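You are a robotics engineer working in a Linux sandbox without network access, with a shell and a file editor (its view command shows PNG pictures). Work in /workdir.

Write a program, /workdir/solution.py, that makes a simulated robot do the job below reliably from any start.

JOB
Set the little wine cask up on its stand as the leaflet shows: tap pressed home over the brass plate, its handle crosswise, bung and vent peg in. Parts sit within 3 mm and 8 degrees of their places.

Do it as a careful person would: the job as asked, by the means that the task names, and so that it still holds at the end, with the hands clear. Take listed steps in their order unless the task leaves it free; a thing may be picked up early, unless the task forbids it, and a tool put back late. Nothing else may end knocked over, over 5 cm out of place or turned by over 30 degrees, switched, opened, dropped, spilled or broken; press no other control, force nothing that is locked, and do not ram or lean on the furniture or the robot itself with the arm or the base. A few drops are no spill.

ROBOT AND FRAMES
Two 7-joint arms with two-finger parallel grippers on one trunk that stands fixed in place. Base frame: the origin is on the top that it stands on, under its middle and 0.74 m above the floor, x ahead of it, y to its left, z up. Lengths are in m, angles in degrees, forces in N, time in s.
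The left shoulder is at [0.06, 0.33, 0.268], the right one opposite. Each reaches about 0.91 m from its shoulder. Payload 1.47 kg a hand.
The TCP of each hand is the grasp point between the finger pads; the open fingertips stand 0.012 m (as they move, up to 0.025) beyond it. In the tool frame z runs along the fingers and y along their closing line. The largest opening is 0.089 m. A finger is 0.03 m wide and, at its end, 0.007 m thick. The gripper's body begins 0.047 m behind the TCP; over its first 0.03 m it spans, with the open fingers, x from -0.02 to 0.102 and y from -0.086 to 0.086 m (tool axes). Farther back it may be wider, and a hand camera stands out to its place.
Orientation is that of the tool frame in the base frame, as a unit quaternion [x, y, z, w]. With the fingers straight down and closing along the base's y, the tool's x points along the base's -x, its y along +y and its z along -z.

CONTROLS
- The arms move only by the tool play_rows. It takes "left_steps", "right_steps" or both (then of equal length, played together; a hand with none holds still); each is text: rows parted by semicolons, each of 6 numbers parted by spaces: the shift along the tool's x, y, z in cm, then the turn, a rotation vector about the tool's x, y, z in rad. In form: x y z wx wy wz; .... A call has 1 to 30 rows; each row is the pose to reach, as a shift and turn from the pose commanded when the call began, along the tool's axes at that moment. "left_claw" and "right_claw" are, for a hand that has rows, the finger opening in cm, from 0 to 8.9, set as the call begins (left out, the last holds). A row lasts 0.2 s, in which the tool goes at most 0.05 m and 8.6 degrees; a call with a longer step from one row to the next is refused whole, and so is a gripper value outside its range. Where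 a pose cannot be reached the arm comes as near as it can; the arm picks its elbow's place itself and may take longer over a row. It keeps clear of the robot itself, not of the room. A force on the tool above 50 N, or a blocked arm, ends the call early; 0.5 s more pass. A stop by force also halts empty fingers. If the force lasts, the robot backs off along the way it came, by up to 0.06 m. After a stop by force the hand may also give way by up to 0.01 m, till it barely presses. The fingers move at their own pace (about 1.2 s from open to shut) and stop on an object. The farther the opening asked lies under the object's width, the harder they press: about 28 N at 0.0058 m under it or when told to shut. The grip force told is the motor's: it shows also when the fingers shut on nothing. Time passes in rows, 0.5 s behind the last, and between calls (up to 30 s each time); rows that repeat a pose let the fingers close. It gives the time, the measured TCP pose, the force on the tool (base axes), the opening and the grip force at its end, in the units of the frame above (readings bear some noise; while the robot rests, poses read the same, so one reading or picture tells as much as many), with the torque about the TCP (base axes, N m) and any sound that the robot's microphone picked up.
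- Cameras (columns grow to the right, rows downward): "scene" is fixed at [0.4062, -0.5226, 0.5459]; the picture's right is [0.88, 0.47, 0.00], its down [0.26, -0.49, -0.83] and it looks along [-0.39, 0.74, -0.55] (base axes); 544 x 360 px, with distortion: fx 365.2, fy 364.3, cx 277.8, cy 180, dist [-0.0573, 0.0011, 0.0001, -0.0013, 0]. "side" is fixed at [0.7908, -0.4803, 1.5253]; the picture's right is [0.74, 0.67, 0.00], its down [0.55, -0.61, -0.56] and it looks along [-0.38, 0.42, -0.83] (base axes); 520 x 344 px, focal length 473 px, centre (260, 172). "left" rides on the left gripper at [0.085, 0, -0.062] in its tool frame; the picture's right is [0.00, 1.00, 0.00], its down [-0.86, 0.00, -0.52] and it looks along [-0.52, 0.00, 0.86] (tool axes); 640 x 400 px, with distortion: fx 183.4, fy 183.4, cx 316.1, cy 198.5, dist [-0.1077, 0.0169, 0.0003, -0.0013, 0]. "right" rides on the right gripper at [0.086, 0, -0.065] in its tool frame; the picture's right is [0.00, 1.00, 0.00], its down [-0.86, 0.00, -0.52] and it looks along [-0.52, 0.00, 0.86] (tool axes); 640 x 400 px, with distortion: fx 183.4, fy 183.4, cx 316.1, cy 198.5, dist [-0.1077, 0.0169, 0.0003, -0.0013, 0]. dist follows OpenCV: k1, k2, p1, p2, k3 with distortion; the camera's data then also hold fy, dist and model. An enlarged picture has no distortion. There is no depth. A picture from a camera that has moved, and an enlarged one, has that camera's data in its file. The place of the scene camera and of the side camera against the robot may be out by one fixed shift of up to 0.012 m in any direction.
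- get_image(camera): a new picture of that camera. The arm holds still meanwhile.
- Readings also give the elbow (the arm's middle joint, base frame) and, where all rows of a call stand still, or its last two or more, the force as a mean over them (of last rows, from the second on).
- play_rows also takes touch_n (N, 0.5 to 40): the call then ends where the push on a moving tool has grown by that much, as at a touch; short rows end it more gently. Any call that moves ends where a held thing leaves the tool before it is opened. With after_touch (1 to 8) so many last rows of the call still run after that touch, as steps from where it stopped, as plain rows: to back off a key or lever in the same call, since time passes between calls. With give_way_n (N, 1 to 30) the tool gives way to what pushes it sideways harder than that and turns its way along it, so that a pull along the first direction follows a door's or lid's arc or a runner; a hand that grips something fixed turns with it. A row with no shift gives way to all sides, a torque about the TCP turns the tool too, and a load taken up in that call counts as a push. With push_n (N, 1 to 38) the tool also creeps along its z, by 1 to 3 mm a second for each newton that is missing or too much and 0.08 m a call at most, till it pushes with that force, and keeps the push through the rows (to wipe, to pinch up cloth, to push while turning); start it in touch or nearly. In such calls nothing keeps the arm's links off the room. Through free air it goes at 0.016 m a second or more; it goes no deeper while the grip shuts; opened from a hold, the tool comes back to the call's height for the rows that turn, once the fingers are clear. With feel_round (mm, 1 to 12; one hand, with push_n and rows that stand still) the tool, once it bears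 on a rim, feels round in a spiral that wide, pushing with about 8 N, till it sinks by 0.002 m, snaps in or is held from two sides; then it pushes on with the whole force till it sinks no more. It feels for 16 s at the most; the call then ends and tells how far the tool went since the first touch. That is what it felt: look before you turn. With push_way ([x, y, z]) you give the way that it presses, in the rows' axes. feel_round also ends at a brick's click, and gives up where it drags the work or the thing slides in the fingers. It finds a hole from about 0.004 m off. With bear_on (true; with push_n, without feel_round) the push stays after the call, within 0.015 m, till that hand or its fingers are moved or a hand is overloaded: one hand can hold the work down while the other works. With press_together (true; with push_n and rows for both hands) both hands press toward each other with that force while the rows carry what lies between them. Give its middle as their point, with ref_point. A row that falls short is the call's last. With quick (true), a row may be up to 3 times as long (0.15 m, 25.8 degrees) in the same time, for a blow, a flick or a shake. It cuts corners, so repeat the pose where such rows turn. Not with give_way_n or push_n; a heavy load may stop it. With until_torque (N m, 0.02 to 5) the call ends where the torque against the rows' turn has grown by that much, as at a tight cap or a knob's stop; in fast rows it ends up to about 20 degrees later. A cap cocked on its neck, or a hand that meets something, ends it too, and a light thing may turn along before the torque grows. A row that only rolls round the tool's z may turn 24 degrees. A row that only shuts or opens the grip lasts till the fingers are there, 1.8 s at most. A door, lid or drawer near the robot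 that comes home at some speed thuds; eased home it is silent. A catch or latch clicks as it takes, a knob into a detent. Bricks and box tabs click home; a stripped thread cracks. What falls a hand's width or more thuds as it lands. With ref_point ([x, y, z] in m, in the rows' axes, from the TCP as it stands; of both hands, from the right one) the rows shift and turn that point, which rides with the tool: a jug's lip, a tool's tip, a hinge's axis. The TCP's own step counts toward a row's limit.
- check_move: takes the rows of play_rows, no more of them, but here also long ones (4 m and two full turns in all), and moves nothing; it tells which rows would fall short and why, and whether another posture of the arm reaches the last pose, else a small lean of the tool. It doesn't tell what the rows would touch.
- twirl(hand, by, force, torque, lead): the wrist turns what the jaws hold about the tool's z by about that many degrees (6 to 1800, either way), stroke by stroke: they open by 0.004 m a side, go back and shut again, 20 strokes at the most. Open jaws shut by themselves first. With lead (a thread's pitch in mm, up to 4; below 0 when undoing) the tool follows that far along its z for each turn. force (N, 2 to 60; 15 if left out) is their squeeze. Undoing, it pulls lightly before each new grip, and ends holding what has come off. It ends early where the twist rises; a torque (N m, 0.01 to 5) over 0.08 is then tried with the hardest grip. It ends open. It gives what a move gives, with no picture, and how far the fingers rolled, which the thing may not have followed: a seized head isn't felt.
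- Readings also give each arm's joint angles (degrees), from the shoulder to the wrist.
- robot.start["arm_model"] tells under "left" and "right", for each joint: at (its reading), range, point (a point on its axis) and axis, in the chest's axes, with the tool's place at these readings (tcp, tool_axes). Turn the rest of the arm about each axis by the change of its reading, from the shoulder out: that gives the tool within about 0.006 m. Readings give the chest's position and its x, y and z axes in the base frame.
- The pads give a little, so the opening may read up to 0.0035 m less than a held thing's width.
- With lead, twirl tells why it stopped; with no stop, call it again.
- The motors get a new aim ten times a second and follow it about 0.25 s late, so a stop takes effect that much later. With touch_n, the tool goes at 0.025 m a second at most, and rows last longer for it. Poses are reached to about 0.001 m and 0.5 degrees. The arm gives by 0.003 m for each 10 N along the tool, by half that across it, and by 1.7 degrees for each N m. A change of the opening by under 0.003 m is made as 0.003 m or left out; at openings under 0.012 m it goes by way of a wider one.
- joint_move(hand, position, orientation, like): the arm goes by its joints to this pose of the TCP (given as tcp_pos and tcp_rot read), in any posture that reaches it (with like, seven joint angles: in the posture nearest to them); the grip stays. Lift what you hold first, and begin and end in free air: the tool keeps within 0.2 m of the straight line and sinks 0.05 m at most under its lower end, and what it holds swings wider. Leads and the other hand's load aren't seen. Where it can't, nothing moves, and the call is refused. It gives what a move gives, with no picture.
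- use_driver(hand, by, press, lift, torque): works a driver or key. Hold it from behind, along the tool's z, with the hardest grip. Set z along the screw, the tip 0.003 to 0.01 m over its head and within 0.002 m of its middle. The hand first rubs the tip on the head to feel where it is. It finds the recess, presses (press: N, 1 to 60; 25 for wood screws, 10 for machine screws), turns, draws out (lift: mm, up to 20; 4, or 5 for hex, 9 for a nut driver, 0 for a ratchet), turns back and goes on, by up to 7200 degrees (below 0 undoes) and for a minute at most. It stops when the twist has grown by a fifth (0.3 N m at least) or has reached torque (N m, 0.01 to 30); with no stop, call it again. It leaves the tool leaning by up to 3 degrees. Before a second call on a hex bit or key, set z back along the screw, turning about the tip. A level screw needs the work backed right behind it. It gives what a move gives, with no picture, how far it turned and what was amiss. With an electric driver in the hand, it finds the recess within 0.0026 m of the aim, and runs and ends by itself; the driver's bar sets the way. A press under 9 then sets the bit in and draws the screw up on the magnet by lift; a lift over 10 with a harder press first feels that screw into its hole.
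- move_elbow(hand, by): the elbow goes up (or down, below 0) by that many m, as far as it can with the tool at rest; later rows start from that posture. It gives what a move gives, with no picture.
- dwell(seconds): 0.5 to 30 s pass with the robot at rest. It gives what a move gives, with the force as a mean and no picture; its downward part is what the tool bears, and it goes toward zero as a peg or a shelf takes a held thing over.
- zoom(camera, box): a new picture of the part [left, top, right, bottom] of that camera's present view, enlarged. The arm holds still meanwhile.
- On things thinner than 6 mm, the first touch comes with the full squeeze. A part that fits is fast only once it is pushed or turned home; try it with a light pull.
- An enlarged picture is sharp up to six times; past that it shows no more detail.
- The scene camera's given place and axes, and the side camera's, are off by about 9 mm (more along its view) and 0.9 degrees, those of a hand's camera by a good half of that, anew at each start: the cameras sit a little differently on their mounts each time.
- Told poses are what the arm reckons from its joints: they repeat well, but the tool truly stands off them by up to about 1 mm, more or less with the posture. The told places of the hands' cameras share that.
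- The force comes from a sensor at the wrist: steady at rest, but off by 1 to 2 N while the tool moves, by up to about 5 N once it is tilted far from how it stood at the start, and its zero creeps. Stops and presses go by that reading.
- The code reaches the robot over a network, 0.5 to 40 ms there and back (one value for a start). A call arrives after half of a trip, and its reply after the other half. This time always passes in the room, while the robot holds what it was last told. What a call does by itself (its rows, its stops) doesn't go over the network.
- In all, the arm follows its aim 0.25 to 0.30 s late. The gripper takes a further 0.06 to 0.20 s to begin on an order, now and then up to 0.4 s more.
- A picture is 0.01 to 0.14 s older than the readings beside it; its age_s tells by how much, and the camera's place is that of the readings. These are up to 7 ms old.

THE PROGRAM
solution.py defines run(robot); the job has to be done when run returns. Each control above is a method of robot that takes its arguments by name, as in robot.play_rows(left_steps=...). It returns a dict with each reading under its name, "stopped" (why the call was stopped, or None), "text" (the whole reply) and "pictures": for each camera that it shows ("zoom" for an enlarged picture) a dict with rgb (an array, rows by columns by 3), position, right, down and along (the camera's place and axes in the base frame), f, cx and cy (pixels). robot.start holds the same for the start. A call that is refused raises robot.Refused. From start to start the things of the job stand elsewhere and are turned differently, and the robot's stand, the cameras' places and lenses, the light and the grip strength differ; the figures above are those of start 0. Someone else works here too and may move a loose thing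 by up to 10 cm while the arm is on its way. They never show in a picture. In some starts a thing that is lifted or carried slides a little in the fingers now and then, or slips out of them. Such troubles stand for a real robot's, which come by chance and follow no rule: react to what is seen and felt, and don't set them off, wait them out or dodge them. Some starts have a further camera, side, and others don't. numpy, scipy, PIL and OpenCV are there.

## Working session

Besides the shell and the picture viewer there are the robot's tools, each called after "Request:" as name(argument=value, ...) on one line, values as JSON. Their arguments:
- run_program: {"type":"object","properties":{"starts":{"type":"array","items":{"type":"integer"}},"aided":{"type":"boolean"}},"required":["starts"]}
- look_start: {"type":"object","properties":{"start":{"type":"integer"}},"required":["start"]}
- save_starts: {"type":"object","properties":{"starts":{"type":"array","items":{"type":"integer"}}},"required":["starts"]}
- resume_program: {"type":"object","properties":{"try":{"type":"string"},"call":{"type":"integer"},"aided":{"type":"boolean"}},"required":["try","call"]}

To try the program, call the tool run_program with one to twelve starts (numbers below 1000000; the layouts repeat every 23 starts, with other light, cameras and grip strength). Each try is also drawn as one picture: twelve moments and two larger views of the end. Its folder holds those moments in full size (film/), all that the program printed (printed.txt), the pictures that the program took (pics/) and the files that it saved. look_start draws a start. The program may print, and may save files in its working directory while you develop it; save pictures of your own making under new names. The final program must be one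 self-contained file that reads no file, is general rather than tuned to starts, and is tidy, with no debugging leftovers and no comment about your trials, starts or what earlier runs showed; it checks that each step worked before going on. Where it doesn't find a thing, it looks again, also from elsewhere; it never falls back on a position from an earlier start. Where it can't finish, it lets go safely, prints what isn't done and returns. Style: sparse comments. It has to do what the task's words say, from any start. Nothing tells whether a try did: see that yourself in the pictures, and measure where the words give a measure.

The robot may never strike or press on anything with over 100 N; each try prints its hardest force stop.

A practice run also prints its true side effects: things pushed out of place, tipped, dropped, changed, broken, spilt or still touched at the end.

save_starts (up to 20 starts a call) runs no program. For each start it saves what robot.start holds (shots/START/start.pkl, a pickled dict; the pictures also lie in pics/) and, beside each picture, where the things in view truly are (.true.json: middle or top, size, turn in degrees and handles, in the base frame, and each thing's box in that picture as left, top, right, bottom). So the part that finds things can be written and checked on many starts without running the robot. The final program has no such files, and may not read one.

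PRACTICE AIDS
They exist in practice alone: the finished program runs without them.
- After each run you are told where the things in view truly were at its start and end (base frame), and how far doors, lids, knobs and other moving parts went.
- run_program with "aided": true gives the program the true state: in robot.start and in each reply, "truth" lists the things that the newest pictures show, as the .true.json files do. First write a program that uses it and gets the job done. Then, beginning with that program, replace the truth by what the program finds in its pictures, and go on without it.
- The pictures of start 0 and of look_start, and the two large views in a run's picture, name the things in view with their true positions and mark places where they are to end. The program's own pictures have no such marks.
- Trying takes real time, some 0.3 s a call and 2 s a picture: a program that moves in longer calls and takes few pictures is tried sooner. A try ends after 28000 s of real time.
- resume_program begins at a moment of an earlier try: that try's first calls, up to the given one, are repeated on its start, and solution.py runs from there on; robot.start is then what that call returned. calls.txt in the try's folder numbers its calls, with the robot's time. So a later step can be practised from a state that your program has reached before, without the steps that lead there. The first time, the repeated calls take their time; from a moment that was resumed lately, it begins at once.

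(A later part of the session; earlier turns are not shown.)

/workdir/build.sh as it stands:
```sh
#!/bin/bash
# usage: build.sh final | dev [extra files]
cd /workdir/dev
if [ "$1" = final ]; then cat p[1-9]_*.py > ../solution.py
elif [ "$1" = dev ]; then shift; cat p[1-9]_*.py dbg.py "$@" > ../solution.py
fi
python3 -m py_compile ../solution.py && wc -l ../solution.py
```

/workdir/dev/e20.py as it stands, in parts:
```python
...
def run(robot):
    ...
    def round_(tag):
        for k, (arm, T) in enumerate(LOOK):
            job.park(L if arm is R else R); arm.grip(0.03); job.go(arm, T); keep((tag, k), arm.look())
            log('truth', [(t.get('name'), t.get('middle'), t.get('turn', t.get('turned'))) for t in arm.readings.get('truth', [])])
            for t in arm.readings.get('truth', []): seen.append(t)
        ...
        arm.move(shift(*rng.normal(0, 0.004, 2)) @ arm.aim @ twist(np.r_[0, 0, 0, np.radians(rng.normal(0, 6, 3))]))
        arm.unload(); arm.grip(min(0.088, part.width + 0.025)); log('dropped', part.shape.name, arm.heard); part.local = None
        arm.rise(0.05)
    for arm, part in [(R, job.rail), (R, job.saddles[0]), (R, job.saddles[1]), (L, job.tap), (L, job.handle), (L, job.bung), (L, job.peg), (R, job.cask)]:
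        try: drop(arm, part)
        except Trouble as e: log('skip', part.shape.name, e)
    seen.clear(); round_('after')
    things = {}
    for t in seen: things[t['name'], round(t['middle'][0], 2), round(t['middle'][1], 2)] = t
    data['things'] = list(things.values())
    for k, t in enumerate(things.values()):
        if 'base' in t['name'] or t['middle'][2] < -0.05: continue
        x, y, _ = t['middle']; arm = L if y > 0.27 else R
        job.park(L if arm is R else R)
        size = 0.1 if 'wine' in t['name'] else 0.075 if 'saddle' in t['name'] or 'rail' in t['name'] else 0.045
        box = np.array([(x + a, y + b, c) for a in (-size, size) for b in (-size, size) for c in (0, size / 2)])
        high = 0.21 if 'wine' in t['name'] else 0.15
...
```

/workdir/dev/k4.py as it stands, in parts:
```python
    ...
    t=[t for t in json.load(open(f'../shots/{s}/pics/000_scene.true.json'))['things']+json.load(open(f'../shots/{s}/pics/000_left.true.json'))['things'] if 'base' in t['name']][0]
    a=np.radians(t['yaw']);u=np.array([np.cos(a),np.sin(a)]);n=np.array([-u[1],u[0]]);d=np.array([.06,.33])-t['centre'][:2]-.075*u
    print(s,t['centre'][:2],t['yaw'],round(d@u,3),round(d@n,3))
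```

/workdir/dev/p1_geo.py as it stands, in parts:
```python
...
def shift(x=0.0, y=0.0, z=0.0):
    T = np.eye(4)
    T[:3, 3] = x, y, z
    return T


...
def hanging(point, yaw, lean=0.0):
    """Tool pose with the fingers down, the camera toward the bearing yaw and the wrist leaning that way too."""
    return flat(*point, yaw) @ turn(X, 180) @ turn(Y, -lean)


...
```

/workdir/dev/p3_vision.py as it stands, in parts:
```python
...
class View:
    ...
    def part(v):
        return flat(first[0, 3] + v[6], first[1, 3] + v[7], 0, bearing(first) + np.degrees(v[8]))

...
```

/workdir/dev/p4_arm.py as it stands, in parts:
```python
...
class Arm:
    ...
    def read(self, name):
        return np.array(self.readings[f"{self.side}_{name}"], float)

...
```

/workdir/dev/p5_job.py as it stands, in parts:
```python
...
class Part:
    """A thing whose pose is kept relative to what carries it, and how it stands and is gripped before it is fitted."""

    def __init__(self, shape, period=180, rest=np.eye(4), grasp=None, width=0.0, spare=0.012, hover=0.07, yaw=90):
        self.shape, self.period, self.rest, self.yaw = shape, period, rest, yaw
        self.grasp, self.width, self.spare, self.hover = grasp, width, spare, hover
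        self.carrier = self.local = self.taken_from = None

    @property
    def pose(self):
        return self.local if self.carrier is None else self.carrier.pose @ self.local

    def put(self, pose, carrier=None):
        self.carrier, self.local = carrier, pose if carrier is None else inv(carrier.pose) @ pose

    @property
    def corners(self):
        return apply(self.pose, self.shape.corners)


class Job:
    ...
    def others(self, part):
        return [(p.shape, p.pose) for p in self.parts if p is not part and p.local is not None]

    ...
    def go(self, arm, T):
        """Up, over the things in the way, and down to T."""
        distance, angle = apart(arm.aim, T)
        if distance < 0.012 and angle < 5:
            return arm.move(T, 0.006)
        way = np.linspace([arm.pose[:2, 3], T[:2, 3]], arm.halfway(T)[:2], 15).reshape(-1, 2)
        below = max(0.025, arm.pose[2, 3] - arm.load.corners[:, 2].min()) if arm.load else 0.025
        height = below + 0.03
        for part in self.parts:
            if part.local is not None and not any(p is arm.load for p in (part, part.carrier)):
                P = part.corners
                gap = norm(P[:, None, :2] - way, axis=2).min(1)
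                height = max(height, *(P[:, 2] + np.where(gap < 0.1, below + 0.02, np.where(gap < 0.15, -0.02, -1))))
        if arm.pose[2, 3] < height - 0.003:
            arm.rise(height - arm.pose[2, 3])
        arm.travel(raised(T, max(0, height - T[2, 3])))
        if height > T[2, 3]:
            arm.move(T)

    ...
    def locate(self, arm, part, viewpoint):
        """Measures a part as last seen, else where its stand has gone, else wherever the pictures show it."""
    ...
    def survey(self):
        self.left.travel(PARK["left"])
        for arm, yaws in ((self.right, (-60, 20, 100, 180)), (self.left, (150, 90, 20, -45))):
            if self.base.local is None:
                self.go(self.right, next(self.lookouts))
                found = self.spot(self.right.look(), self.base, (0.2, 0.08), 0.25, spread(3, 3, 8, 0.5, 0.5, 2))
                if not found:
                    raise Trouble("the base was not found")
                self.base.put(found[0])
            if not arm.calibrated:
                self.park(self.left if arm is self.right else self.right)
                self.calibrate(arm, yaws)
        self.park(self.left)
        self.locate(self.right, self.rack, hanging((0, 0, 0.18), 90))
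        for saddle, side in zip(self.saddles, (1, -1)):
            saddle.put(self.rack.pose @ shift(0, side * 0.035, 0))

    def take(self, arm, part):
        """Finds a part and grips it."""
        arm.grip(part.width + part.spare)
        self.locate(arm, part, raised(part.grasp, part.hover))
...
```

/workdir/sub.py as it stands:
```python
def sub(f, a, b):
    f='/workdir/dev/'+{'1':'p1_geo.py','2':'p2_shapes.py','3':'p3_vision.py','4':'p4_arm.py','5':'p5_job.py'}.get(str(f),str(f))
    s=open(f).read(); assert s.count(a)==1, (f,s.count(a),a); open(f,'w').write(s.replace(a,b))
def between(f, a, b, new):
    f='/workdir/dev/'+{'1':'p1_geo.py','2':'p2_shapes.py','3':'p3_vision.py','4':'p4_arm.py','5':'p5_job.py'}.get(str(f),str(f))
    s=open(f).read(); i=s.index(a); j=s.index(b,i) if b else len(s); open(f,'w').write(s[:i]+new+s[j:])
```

```bash
cd /workdir; grep -E "see|MISS|spot" runs/023_start0/log.txt | head -8 | cut -c1-200; python3 - <<'EOF'
from sub import *
sub(5,'''    def put(self, pose, carrier=None):''','''    @property
    def known(self):
        return self.local is not None and getattr(self.carrier, "known", True)

    def put(self, pose, carrier=None):''')
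sub(5,'if p is not part and p.local is not None]','if p is not part and p.known]')
sub(5,'if part.local is not None and not any(','if part.known and not any(')
sub(5,'''        self.locate(self.right, self.rack, hanging((0, 0, 0.18), 90))
        for saddle, side in zip(self.saddles, (1, -1)):
            saddle.put(self.rack.pose @ shift(0, side * 0.035, 0))
''','''        for saddle, side in zip(self.saddles, (1, -1)):
            saddle.carrier, saddle.local = self.rack, shift(0, side * 0.035, 0)
        self.locate(self.right, self.rack, hanging((0, 0, 0.18), 90))
        for saddle in self.saddles:
            saddle.put(saddle.pose)
''')
s=open('/workdir/dev/e20.py').read().replace("t['middle']","t['centre']").replace("t.get('middle'), t.get('turn', t.get('turned'))","t.get('centre'), t.get('yaw'), t.get('tilt')")
open('/workdir/dev/e20.py','w').write(s)
EOF
./build.sh dev e20.py
```

```text
  spot v004 base (197.8 116.9 -9.2 | yaw 79.02 tilt 0.06) 0.86 (103.0 -103.3 0.2 | yaw -177.32 tilt 0.13) 0.56 (196.2 -125.5 6.3 | yaw -179.89 tilt 0.14) 0.50 (210.7 258.5 2.8 | yaw -88.71 tilt 0.17) 
  spot v028 rack (124.0 -119.2 0.0 | yaw 89.88 tilt 0.03) 0.76 (175.7 -119.2 -0.0 | yaw 89.79 tilt 0.00) 0.62 (235.7 -129.7 -0.0 | yaw 80.40 tilt 0.00) 0.44 (244.0 -205.7 -0.0 | yaw 92.13 tilt 0.00) 0
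  MISS v030 rack (124.1 -119.6 -0.1 | yaw -90.06 tilt 0.33) m 0.59 moved [0.42 0.16 -0.15 | 0.36 0.02 0.07] fit17
  MISS v032 rack (173.5 -119.8 -0.8 | yaw -90.13 tilt 0.50) m 0.38 moved [0.52 -2.21 -0.85 | 0.50 0.02 0.07] fit19
  spot v034 rack (124.3 -118.7 0.0 | yaw 89.81 tilt 0.00) 0.70 (207.9 -119.8 -0.0 | yaw 91.95 tilt 0.00) 0.43 (122.7 -48.6 0.0 | yaw 92.77 tilt 0.01) 0.53 (-8.0 92.4 -0.1 | yaw 152.90 tilt 0.01) 0.46 
  see v036 rack (123.9 -119.6 -0.1 | yaw -90.05 tilt 0.11) m 0.61 moved [0.89 -0.39 -0.14 | 0.11 0.01 0.14] fit25
  MISS v038 rack (124.0 -119.5 -0.1 | yaw -90.06 tilt 0.16) m 0.58 moved [-0.03 0.12 0.01 | 0.06 -0.00 -0.01] fit26
  MISS v040 rack (124.9 -50.7 -0.1 | yaw -91.92 tilt 0.04) m 0.35 moved [2.16 2.09 -0.13 | 0.04 0.00 -4.69] fit28
1483 ../solution.py
```

Request:
run_program(starts=[0], aided=true)

```text
start 0: the program ran to its end; ended at 283 s after 204 calls; force stops 0; side effects: none; picture: runs/024_start0/film.png
truly, at the start (base frame, m): cask stand base middle [0.208, 0.118, 0.01], turned 80.0 degrees; cask saddle middle [0.16, -0.12, 0.034], turned 90.0 degrees; cask saddle middle [0.09, -0.12, 0.034], turned 90.0 degrees; notched rail middle [0.278, -0.101, 0.01], turned 78.0 degrees; little wine cask middle [0.01, 0.15, 0.07], turned 180.0 degrees; tap handle middle [0.175, 0.42, 0.02], turned -180.0 degrees; wooden bung middle [0.175, 0.475, 0.018], turned 90.0 degrees; vent peg middle [0.175, 0.525, 0.019], turned 90.0 degrees; brass tap middle [0.175, 0.345, 0.022], turned -180.0 degrees
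truly, at the end (base frame, m): cask stand base middle [0.208, 0.118, 0.01], turned 80.0 degrees; cask saddle middle [0.16, -0.116, 0.034], turned 90.0 degrees; cask saddle middle [0.119, -0.128, 0.021], turned 94.0 degrees; notched rail middle [0.279, -0.079, 0.01], turned 87.0 degrees; little wine cask middle [-0.016, 0.135, 0.079], turned -147.0 degrees; tap handle middle [0.175, 0.421, 0.02], turned 178.0 degrees; wooden bung middle [-0.032, 0.559, 0.013], turned 42.0 degrees; vent peg middle [0.178, 0.56, 0.015], turned -105.0 degrees; brass tap middle [0.146, 0.383, 0.018], turned 39.0 degrees
```

```bash
cd /workdir; ls; ls dev; wc -l dev/p*_*.py; cat build.sh
```

```text
__pycache__
build.sh
dev
dev_bak_ctx4
ev.py
m.png
m2.png
mont.py
pics
runs
shots
sl.sh
solution.py
start0
sub.py
tr.py
base0.py
dbg.py
e1.py
e2.py
e20.py
e3.py
e4.py
e5.py
e6.py
g1.py
g2.py
g3.py
g4.py
g5.py
g6.py
g7.py
g8.py
g9.py
he006.npy
he007left.npy
he007right.npy
k2.py
k3.py
k4.py
kin.py
lib.py
old_p5.txt
p1_geo.py
p2_shapes.py
p3_vision.py
p4_arm.py
p5_job.py
plan0.py
res.py
t1.py
t2.py
t3.py
t4.py
t5.py
t6.py
t7.py
t8.py
vis0.py
  241 dev/p1_geo.py
  135 dev/p2_shapes.py
  255 dev/p3_vision.py
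  162 dev/p4_arm.py
  552 dev/p5_job.py
 1345 total
#!/bin/bash
# usage: build.sh final | dev [extra files]
cd /workdir/dev
if [ "$1" = final ]; then cat p[1-9]_*.py > ../solution.py
elif [ "$1" = dev ]; then shift; cat p[1-9]_*.py dbg.py "$@" > ../solution.py
fi
python3 -m py_compile ../solution.py && wc -l ../solution.py
```

```bash
cd /workdir; cat dev/p1_*.py dev/p2_*.py
```

```text
"""Sets the table cask up on its stand, in the leaflet's order.

Parts are found by fitting their edges to the hand cameras' pictures. The right hand builds the stand, lays the cask
on it and steadies it; the left hand fits tap, handle, bung and vent peg. Poses are 4x4 matrices in the base frame.
"""
from functools import cache, partial
from itertools import cycle

import cv2
import numpy as np
from numpy.lib.stride_tricks import sliding_window_view
from scipy.optimize import least_squares
from scipy.spatial import ConvexHull
from scipy.spatial.transform import Rotation

MM = 1e-3
X, Y, Z = np.eye(3)
inv, norm = np.linalg.inv, np.linalg.norm


class Trouble(Exception):
    """A step did not work."""


class Blocked(Trouble):
    """The robot refused a move."""


def attempt(action, *args, failure=Trouble):
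    try:
        action(*args)
    except failure:
        return False
    return True


def shift(x=0.0, y=0.0, z=0.0):
    T = np.eye(4)
    T[:3, 3] = x, y, z
    return T


def turn(axis, degrees):
    T = np.eye(4)
    T[:3, :3] = cv2.Rodrigues(np.asarray(axis, float) * np.radians(degrees))[0]
    return T


def frame(origin, axes):
    T = shift(*origin)
    T[:3, :3] = Rotation.from_matrix(np.array(axes).T).as_matrix()
    return T


def twist(v):
    return shift(*v[:3]) @ turn(v[3:], 180 / np.pi)


def untwist(T):
    return np.r_[T[:3, 3], Rotation.from_matrix(T[:3, :3]).as_rotvec()]


def flat(x, y, z, yaw):
    return shift(x, y, z) @ turn(Z, yaw)


def raised(T, height):
    return shift(0, 0, height) @ T


def hanging(point, yaw, lean=0.0):
    """Tool pose with the fingers down, the camera toward the bearing yaw and the wrist leaning that way too."""
    return flat(*point, yaw) @ turn(X, 180) @ turn(Y, -lean)


def bearing(T):
    return np.degrees(np.arctan2(T[1, 0], T[0, 0]))


def tilt(T):
    return np.degrees(np.arccos(np.clip(T[2, 2], -1, 1)))


def wrap(degrees, period=360):
    return (degrees + period / 2) % period - period / 2


def facing(T, yaw, period):
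    """Of the poses that look alike every period degrees about their z, the one whose bearing is nearest to yaw."""
    return T @ turn(Z, period * np.round(wrap(yaw - bearing(T)) / period))


def apply(T, points):
    return np.asarray(points) @ T[:3, :3].T + T[:3, 3]


def unit(v):
    return v / np.maximum(norm(v, axis=-1, keepdims=True), 1e-12)


def apart(A, B):
    """Distance and angle between two poses."""
    v = untwist(inv(A) @ B)
    return norm(v[:3]), np.degrees(norm(v[3:]))


def spread(x=0, y=0, z=0, roll=0, pitch=0, yaw=0):
    """Uncertainty of a pose along its own axes, given in mm and degrees."""
    return np.r_[np.array([x, y, z]) * MM, np.radians([roll, pitch, yaw])]


def across(axis):
    u = unit(np.cross(axis, Y if abs(axis[1]) < 0.9 else X))
    return u, np.cross(axis, u)


class Shape:
    """Edges, round surfaces and convex solids of a part; built in mm, kept in m."""

    def __init__(self, name, step, contrast=5.0):
        self.name, self.step, self.contrast = name, step, contrast
        self.points, self.ways = np.zeros((0, 3)), np.zeros((0, 3))
        self.corners, self.solids, self.cones, self.core = np.zeros((0, 3)), [], [], None

    def _add(self, points, ways):
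        self.points = np.vstack([self.points, points * MM])
        self.ways = np.vstack([self.ways, ways])

    def _stations(self, length, least=1):
        n = max(least, round(length / self.step))
        return (np.arange(n)[:, None] + 0.5) / n

    def line(self, a, b):
        a, b = np.array(a, float), np.array(b, float)
        t = self._stations(norm(b - a), 2)
        self._add(a + (0.04 + 0.92 * t) * (b - a), np.tile(unit(b - a), (len(t), 1)))

    def outline(self, points):
        for a, b in zip(points, points[1:] + points[:1]):
            self.line(a, b)

    def rect(self, x, y, z):
        self.outline([(x[0], y[0], z), (x[1], y[0], z), (x[1], y[1], z), (x[0], y[1], z)])

    def ring(self, centre, axis, radius):
        u, w = across(axis)
        a = 2 * np.pi * self._stations(2 * np.pi * radius, 10)
        self._add(np.array(centre) + radius * (np.cos(a) * u + np.sin(a) * w), np.cos(a) * w - np.sin(a) * u)

    def solid(self, points):
        points = np.array(points, float) * MM
        if not self.solids:
            self.core = points.mean(0)
        self.corners = np.vstack([self.corners, points])
        self.solids.append(np.unique(ConvexHull(points).equations.round(7), axis=0))

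    def block(self, x, y, z):
        self.solid([(a, b, c) for a in x for b in y for c in z])

    def box(self, x, y, z, foot=True):
        self.block(x, y, z)
        for c in z if foot else z[1:]:
            self.rect(x, y, c)
        for a in x:
            for b in y:
                self.line((a, b, z[0]), (a, b, z[1]))

    def rounded(self, x, y, z, radius):
        """A box with rounded edges, which show only as outlines."""
        ends = np.array([x, y, z]) + (radius, -radius)
        corners = np.array([(a, b, c) for a in ends[0] for b in ends[1] for c in ends[2]])
        for k, axis in enumerate((X, Y, Z)):
            t = self._stations(ends[k, 1] - ends[k, 0]) * (ends[k, 1] - ends[k, 0])
            for start in corners[corners[:, k] == ends[k, 0]]:
                self.cones.append(((start + t * axis) * MM, np.full_like(t, radius * MM), 0, axis))
        ways = unit(np.array([(a, b, c) for a in (-1, 0, 1) for b in (-1, 0, 1) for c in (-1, 0, 1)], float))
        self.solid((corners[:, None] + radius * ways).reshape(-1, 3))

    def plate(self, profile, half, pieces, smooth=()):
        """A profile in x and z, drawn out along y; pieces are its convex parts, smooth the x where it has no corner."""
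        for y in (-half, half):
            self.outline([(x, y, z) for x, z in profile])
        for x, z in profile:
            if abs(x) not in smooth:
                self.line((x, -half, z), (x, half, z))
        for piece in pieces:
            self.solid([(x, y, z) for x, z in piece for y in (-half, half)])

    def turned(self, origin, axis, profile, rings=None):
        """A convex body of revolution from (station, radius) pairs."""
        origin = np.array(origin, float)
        u, w = across(axis)
        for k in range(len(profile)) if rings is None else rings:
            self.ring(origin + profile[k][0] * axis, axis, profile[k][1])
        for (t0, r0), (t1, r1) in zip(profile, profile[1:]):
            s = self._stations(t1 - t0)
            self.cones.append(((origin + (t0 + s * (t1 - t0)) * axis) * MM, (r0 + s * (r1 - r0)) * MM,
                               (r1 - r0) / (t1 - t0), axis))
        self.solid([origin + t * axis + r * (np.cos(a) * u + np.sin(a) * w)
                    for t, r in profile for a in np.arange(16) * np.pi / 8])

    def edges(self, eye):
        """Edge points and their directions, with the outlines of round surfaces as seen from eye."""
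        points, ways = [self.points], [self.ways]
        for centres, radii, slope, axis in self.cones:
            d = eye - centres
            height = d @ axis[:, None]
            out = d - height * axis
            cos = (radii + slope * height) / np.maximum(norm(out, axis=1, keepdims=True), 1e-9)
            ok = abs(cos[:, 0]) < 0.98
            cos, out = cos[ok], unit(out[ok])
            for side in (-1, 1):
                radial = cos * out + side * np.sqrt(1 - cos ** 2) * np.cross(axis, out)
                points.append(centres[ok] + radii[ok] * radial)
                ways.append(unit(axis + slope * radial))
        return np.vstack(points), np.vstack(ways)

    def gaps(self, points):
        """About how far each point stays outside the solids; below 0 inside."""
        return np.min([(points @ planes[:, :3].T + planes[:, 3]).max(-1) for planes in self.solids], 0)

    def hides(self, eye, points, margin):
        """Which points lie behind the solids, grown by margin."""
        hidden = np.zeros(len(points), bool)
        rays = points - eye
        for planes in self.solids:
            start = planes[:, :3] @ eye + planes[:, 3] - margin
            rate = rays @ planes[:, :3].T
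            t = -start / np.where(abs(rate) < 1e-12, 1e-12, rate)
            enter = np.where(rate <= -1e-12, t, 0).max(1)
            leave = np.where(rate > -1e-12, t, 1).min(1)
            hidden |= np.maximum(enter, 0) < np.minimum(leave, 1)
        return hidden


def clearance(points, things):
    """How far each point stays from the (shape, pose) pairs."""
    gaps = np.ones(np.shape(points)[:-1])
    for shape, T in things:
        gaps = np.minimum(gaps, shape.gaps(apply(inv(T), points)))
    return gaps


SLOTS = (-65, 15)


def make_base():
    s = Shape("base", 5)
    s.block((-110, 110), (-60, 60), (0, 20))
    s.rect((-110, 110), (-60, 60), 20)
    s.ring((75, 0, 20.5), Z, 25.8)
    s.step = 2.5
    for x in SLOTS:
        s.rect((x - 6.35, x + 6.35), (-25.4, 25.4), 20)
    return s


def make_saddle():
    s = Shape("saddle", 2.5)
    horn = [(6.8, 49), (19.5, 52), (31, 58.7), (40.3, 68), (46, 68)]
    half = [(6.8, 29)] + horn + [(46, 15), (25, 15), (25, 0)]
    pieces = [[(-25, 0), (25, 0), (25, 29), (-25, 29)]]
    for side in (-1, 1):
        pieces += [[(side * a[0], 15), (side * a[0], a[1]), (side * b[0], b[1]), (side * (b[0] + 1e-3), 15)]
                   for a, b in zip(horn, horn[1:])]
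        pieces.append([(side * 6.8, 15), (side * 6.8, 49), (side * 46, 58), (side * 46, 15)])
    s.plate(half + [(-x, z) for x, z in half[::-1]], 6, pieces, smooth=(19.5, 31))
    return s


def make_rail():
    s = Shape("rail", 3, contrast=60)
    half = [(58, 20), (58, 0), (46.7, 0), (46.7, 7.3), (33.3, 7.3), (33.3, 0)]
    s.plate(half + [(-x, z) for x, z in half[::-1]], 6, [[(-58, 7.3), (58, 7.3), (58, 20), (-58, 20)]])
    for x in ((-58, -46.7), (-33.3, 33.3), (46.7, 58)):
        s.block(x, (-6, 6), (0, 20))
    return s


def make_rack():
    s = Shape("rack", 4)
    for y in ((-54.5, -42.5), (-27.5, 27.5), (42.5, 54.5)):
        s.block((-49.7, 49.7), y, (0, 15))
        s.rect((-49.7, 49.7), y, 15)
        for x in (-40, 40):
            s.ring((x, sum(y) / 2, 17), Z, 3.1)
    return s


def cask_radius(x):
    return 52 - 7.8 * (x / 70) ** 2


def make_cask():
    s = Shape("cask", 5)
    s.turned((0, 0, 0), X, [(x, cask_radius(x)) for x in np.linspace(-70, 70, 9)], rings=[])
    for hoop_edge in (20, 29.1, 58, 69.2):
        for side in (-1, 1):
            s.ring((side * hoop_edge, 0, 0), X, cask_radius(hoop_edge))
    s.step = 2
    for lug in ((-27, -22), (22, 27)):
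        s.box(lug, (-10.6, 10.6), (51.5, 75), foot=False)
    s.ring((0, 0, 51.7), Z, 8.37)
    return s


def make_tray():
    s = Shape("tray", 5)
    s.block((-110, 110), (-22, 22), (0, 18))
    s.rect((-110, 110), (-22, 22), 18)
    return s


def make_tap():
    s = Shape("tap", 1.5)
    s.turned((0, 0, 0), Z, [(-9.1, 9), (12, 9)])
    s.ring((0, 0, 12), Z, 6.35)
    s.turned((0, 0, 0), Z, [(-29, 5), (-9.1, 5)], rings=[0])
    s.turned((0, 0, 0), -X, [(7, 7), (30, 7)], rings=[1])
    s.turned((0, 0, 0), -X, [(30, 7), (32, 9), (36, 9)], rings=[1, 2])
    s.turned((0, 0, 0), -X, [(36, 5.5), (47, 5.5), (49, 4.2)], rings=[2])
    return s


def make_handle():
    s = Shape("handle", 1.5)
    s.rounded((-4, 4), (-15, 15), (4, 20), 1.7)
    s.turned((0, 0, 0), Z, [(0, 7), (4, 7)])
    s.turned((0, 0, 0), Z, [(-16, 3.7), (-14.8, 4.7), (0, 4.7)], rings=[1])
    return s


def make_bung():
    s = Shape("bung", 1.5)
    s.turned((0, 0, 0), Z, [(0, 13), (12, 13)])
    s.ring((0, 0, 12), Z, 4.15)
    s.turned((0, 0, 0), Z, [(-13, 7), (-11.5, 8), (0, 8)], rings=[0])
    return s


def make_peg():
    s = Shape("vent peg", 1.2)
    s.turned((0, 0, 0), Z, [(0, 5.9), (13, 6.5), (17, 4.5)], rings=[0, 2])
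    s.turned((0, 0, 0), Z, [(-15, 1.8), (-14, 2.5), (0, 2.5)], rings=[1])
    return s


def make_head():
    s = Shape("cask head", 4)
    s.ring((70, 0, 0), X, 44.3)
    s.ring((70, 0, 0), X, 38)
    s.step = 0.7
    s.ring((60, 0, -20), X, 5.85)
    s.corners = s.points
    return s


def fingertip(opening):
    """How far the fingertips stand beyond the TCP; the linkage swings them forward as they close."""
    return np.sqrt(0.055 ** 2 - (opening / 2 - 0.0089) ** 2) - 0.030


def make_gripper(opening):
    s = Shape("gripper", 5)
    w, tip = opening / 2 / MM, fingertip(opening) / MM
    for side in (-1, 1):
        s.solid([(x, side * y, z) for x in (-15.5, 15.5)
                 for y, z in ((w, tip), (w + 8, tip), (w, tip - 42), (w + 16, tip - 42))])
        s.solid([(x, side * y, z) for x in (-19, 19)
                 for y, z in ((w + 4, tip - 40), (w + 26, tip - 36), (w + 45, tip - 62), (10, -70), (60, -70))])
    s.block((-40, 39), (-60, 60), (-200, -46))
    return s


BASE, SADDLE, RAIL, RACK, CASK, TRAY = make_base(), make_saddle(), make_rail(), make_rack(), make_cask(), make_tray()
HEAD, TAP, HANDLE, BUNG, PEG = make_head(), make_tap(), make_handle(), make_bung(), make_peg()
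```

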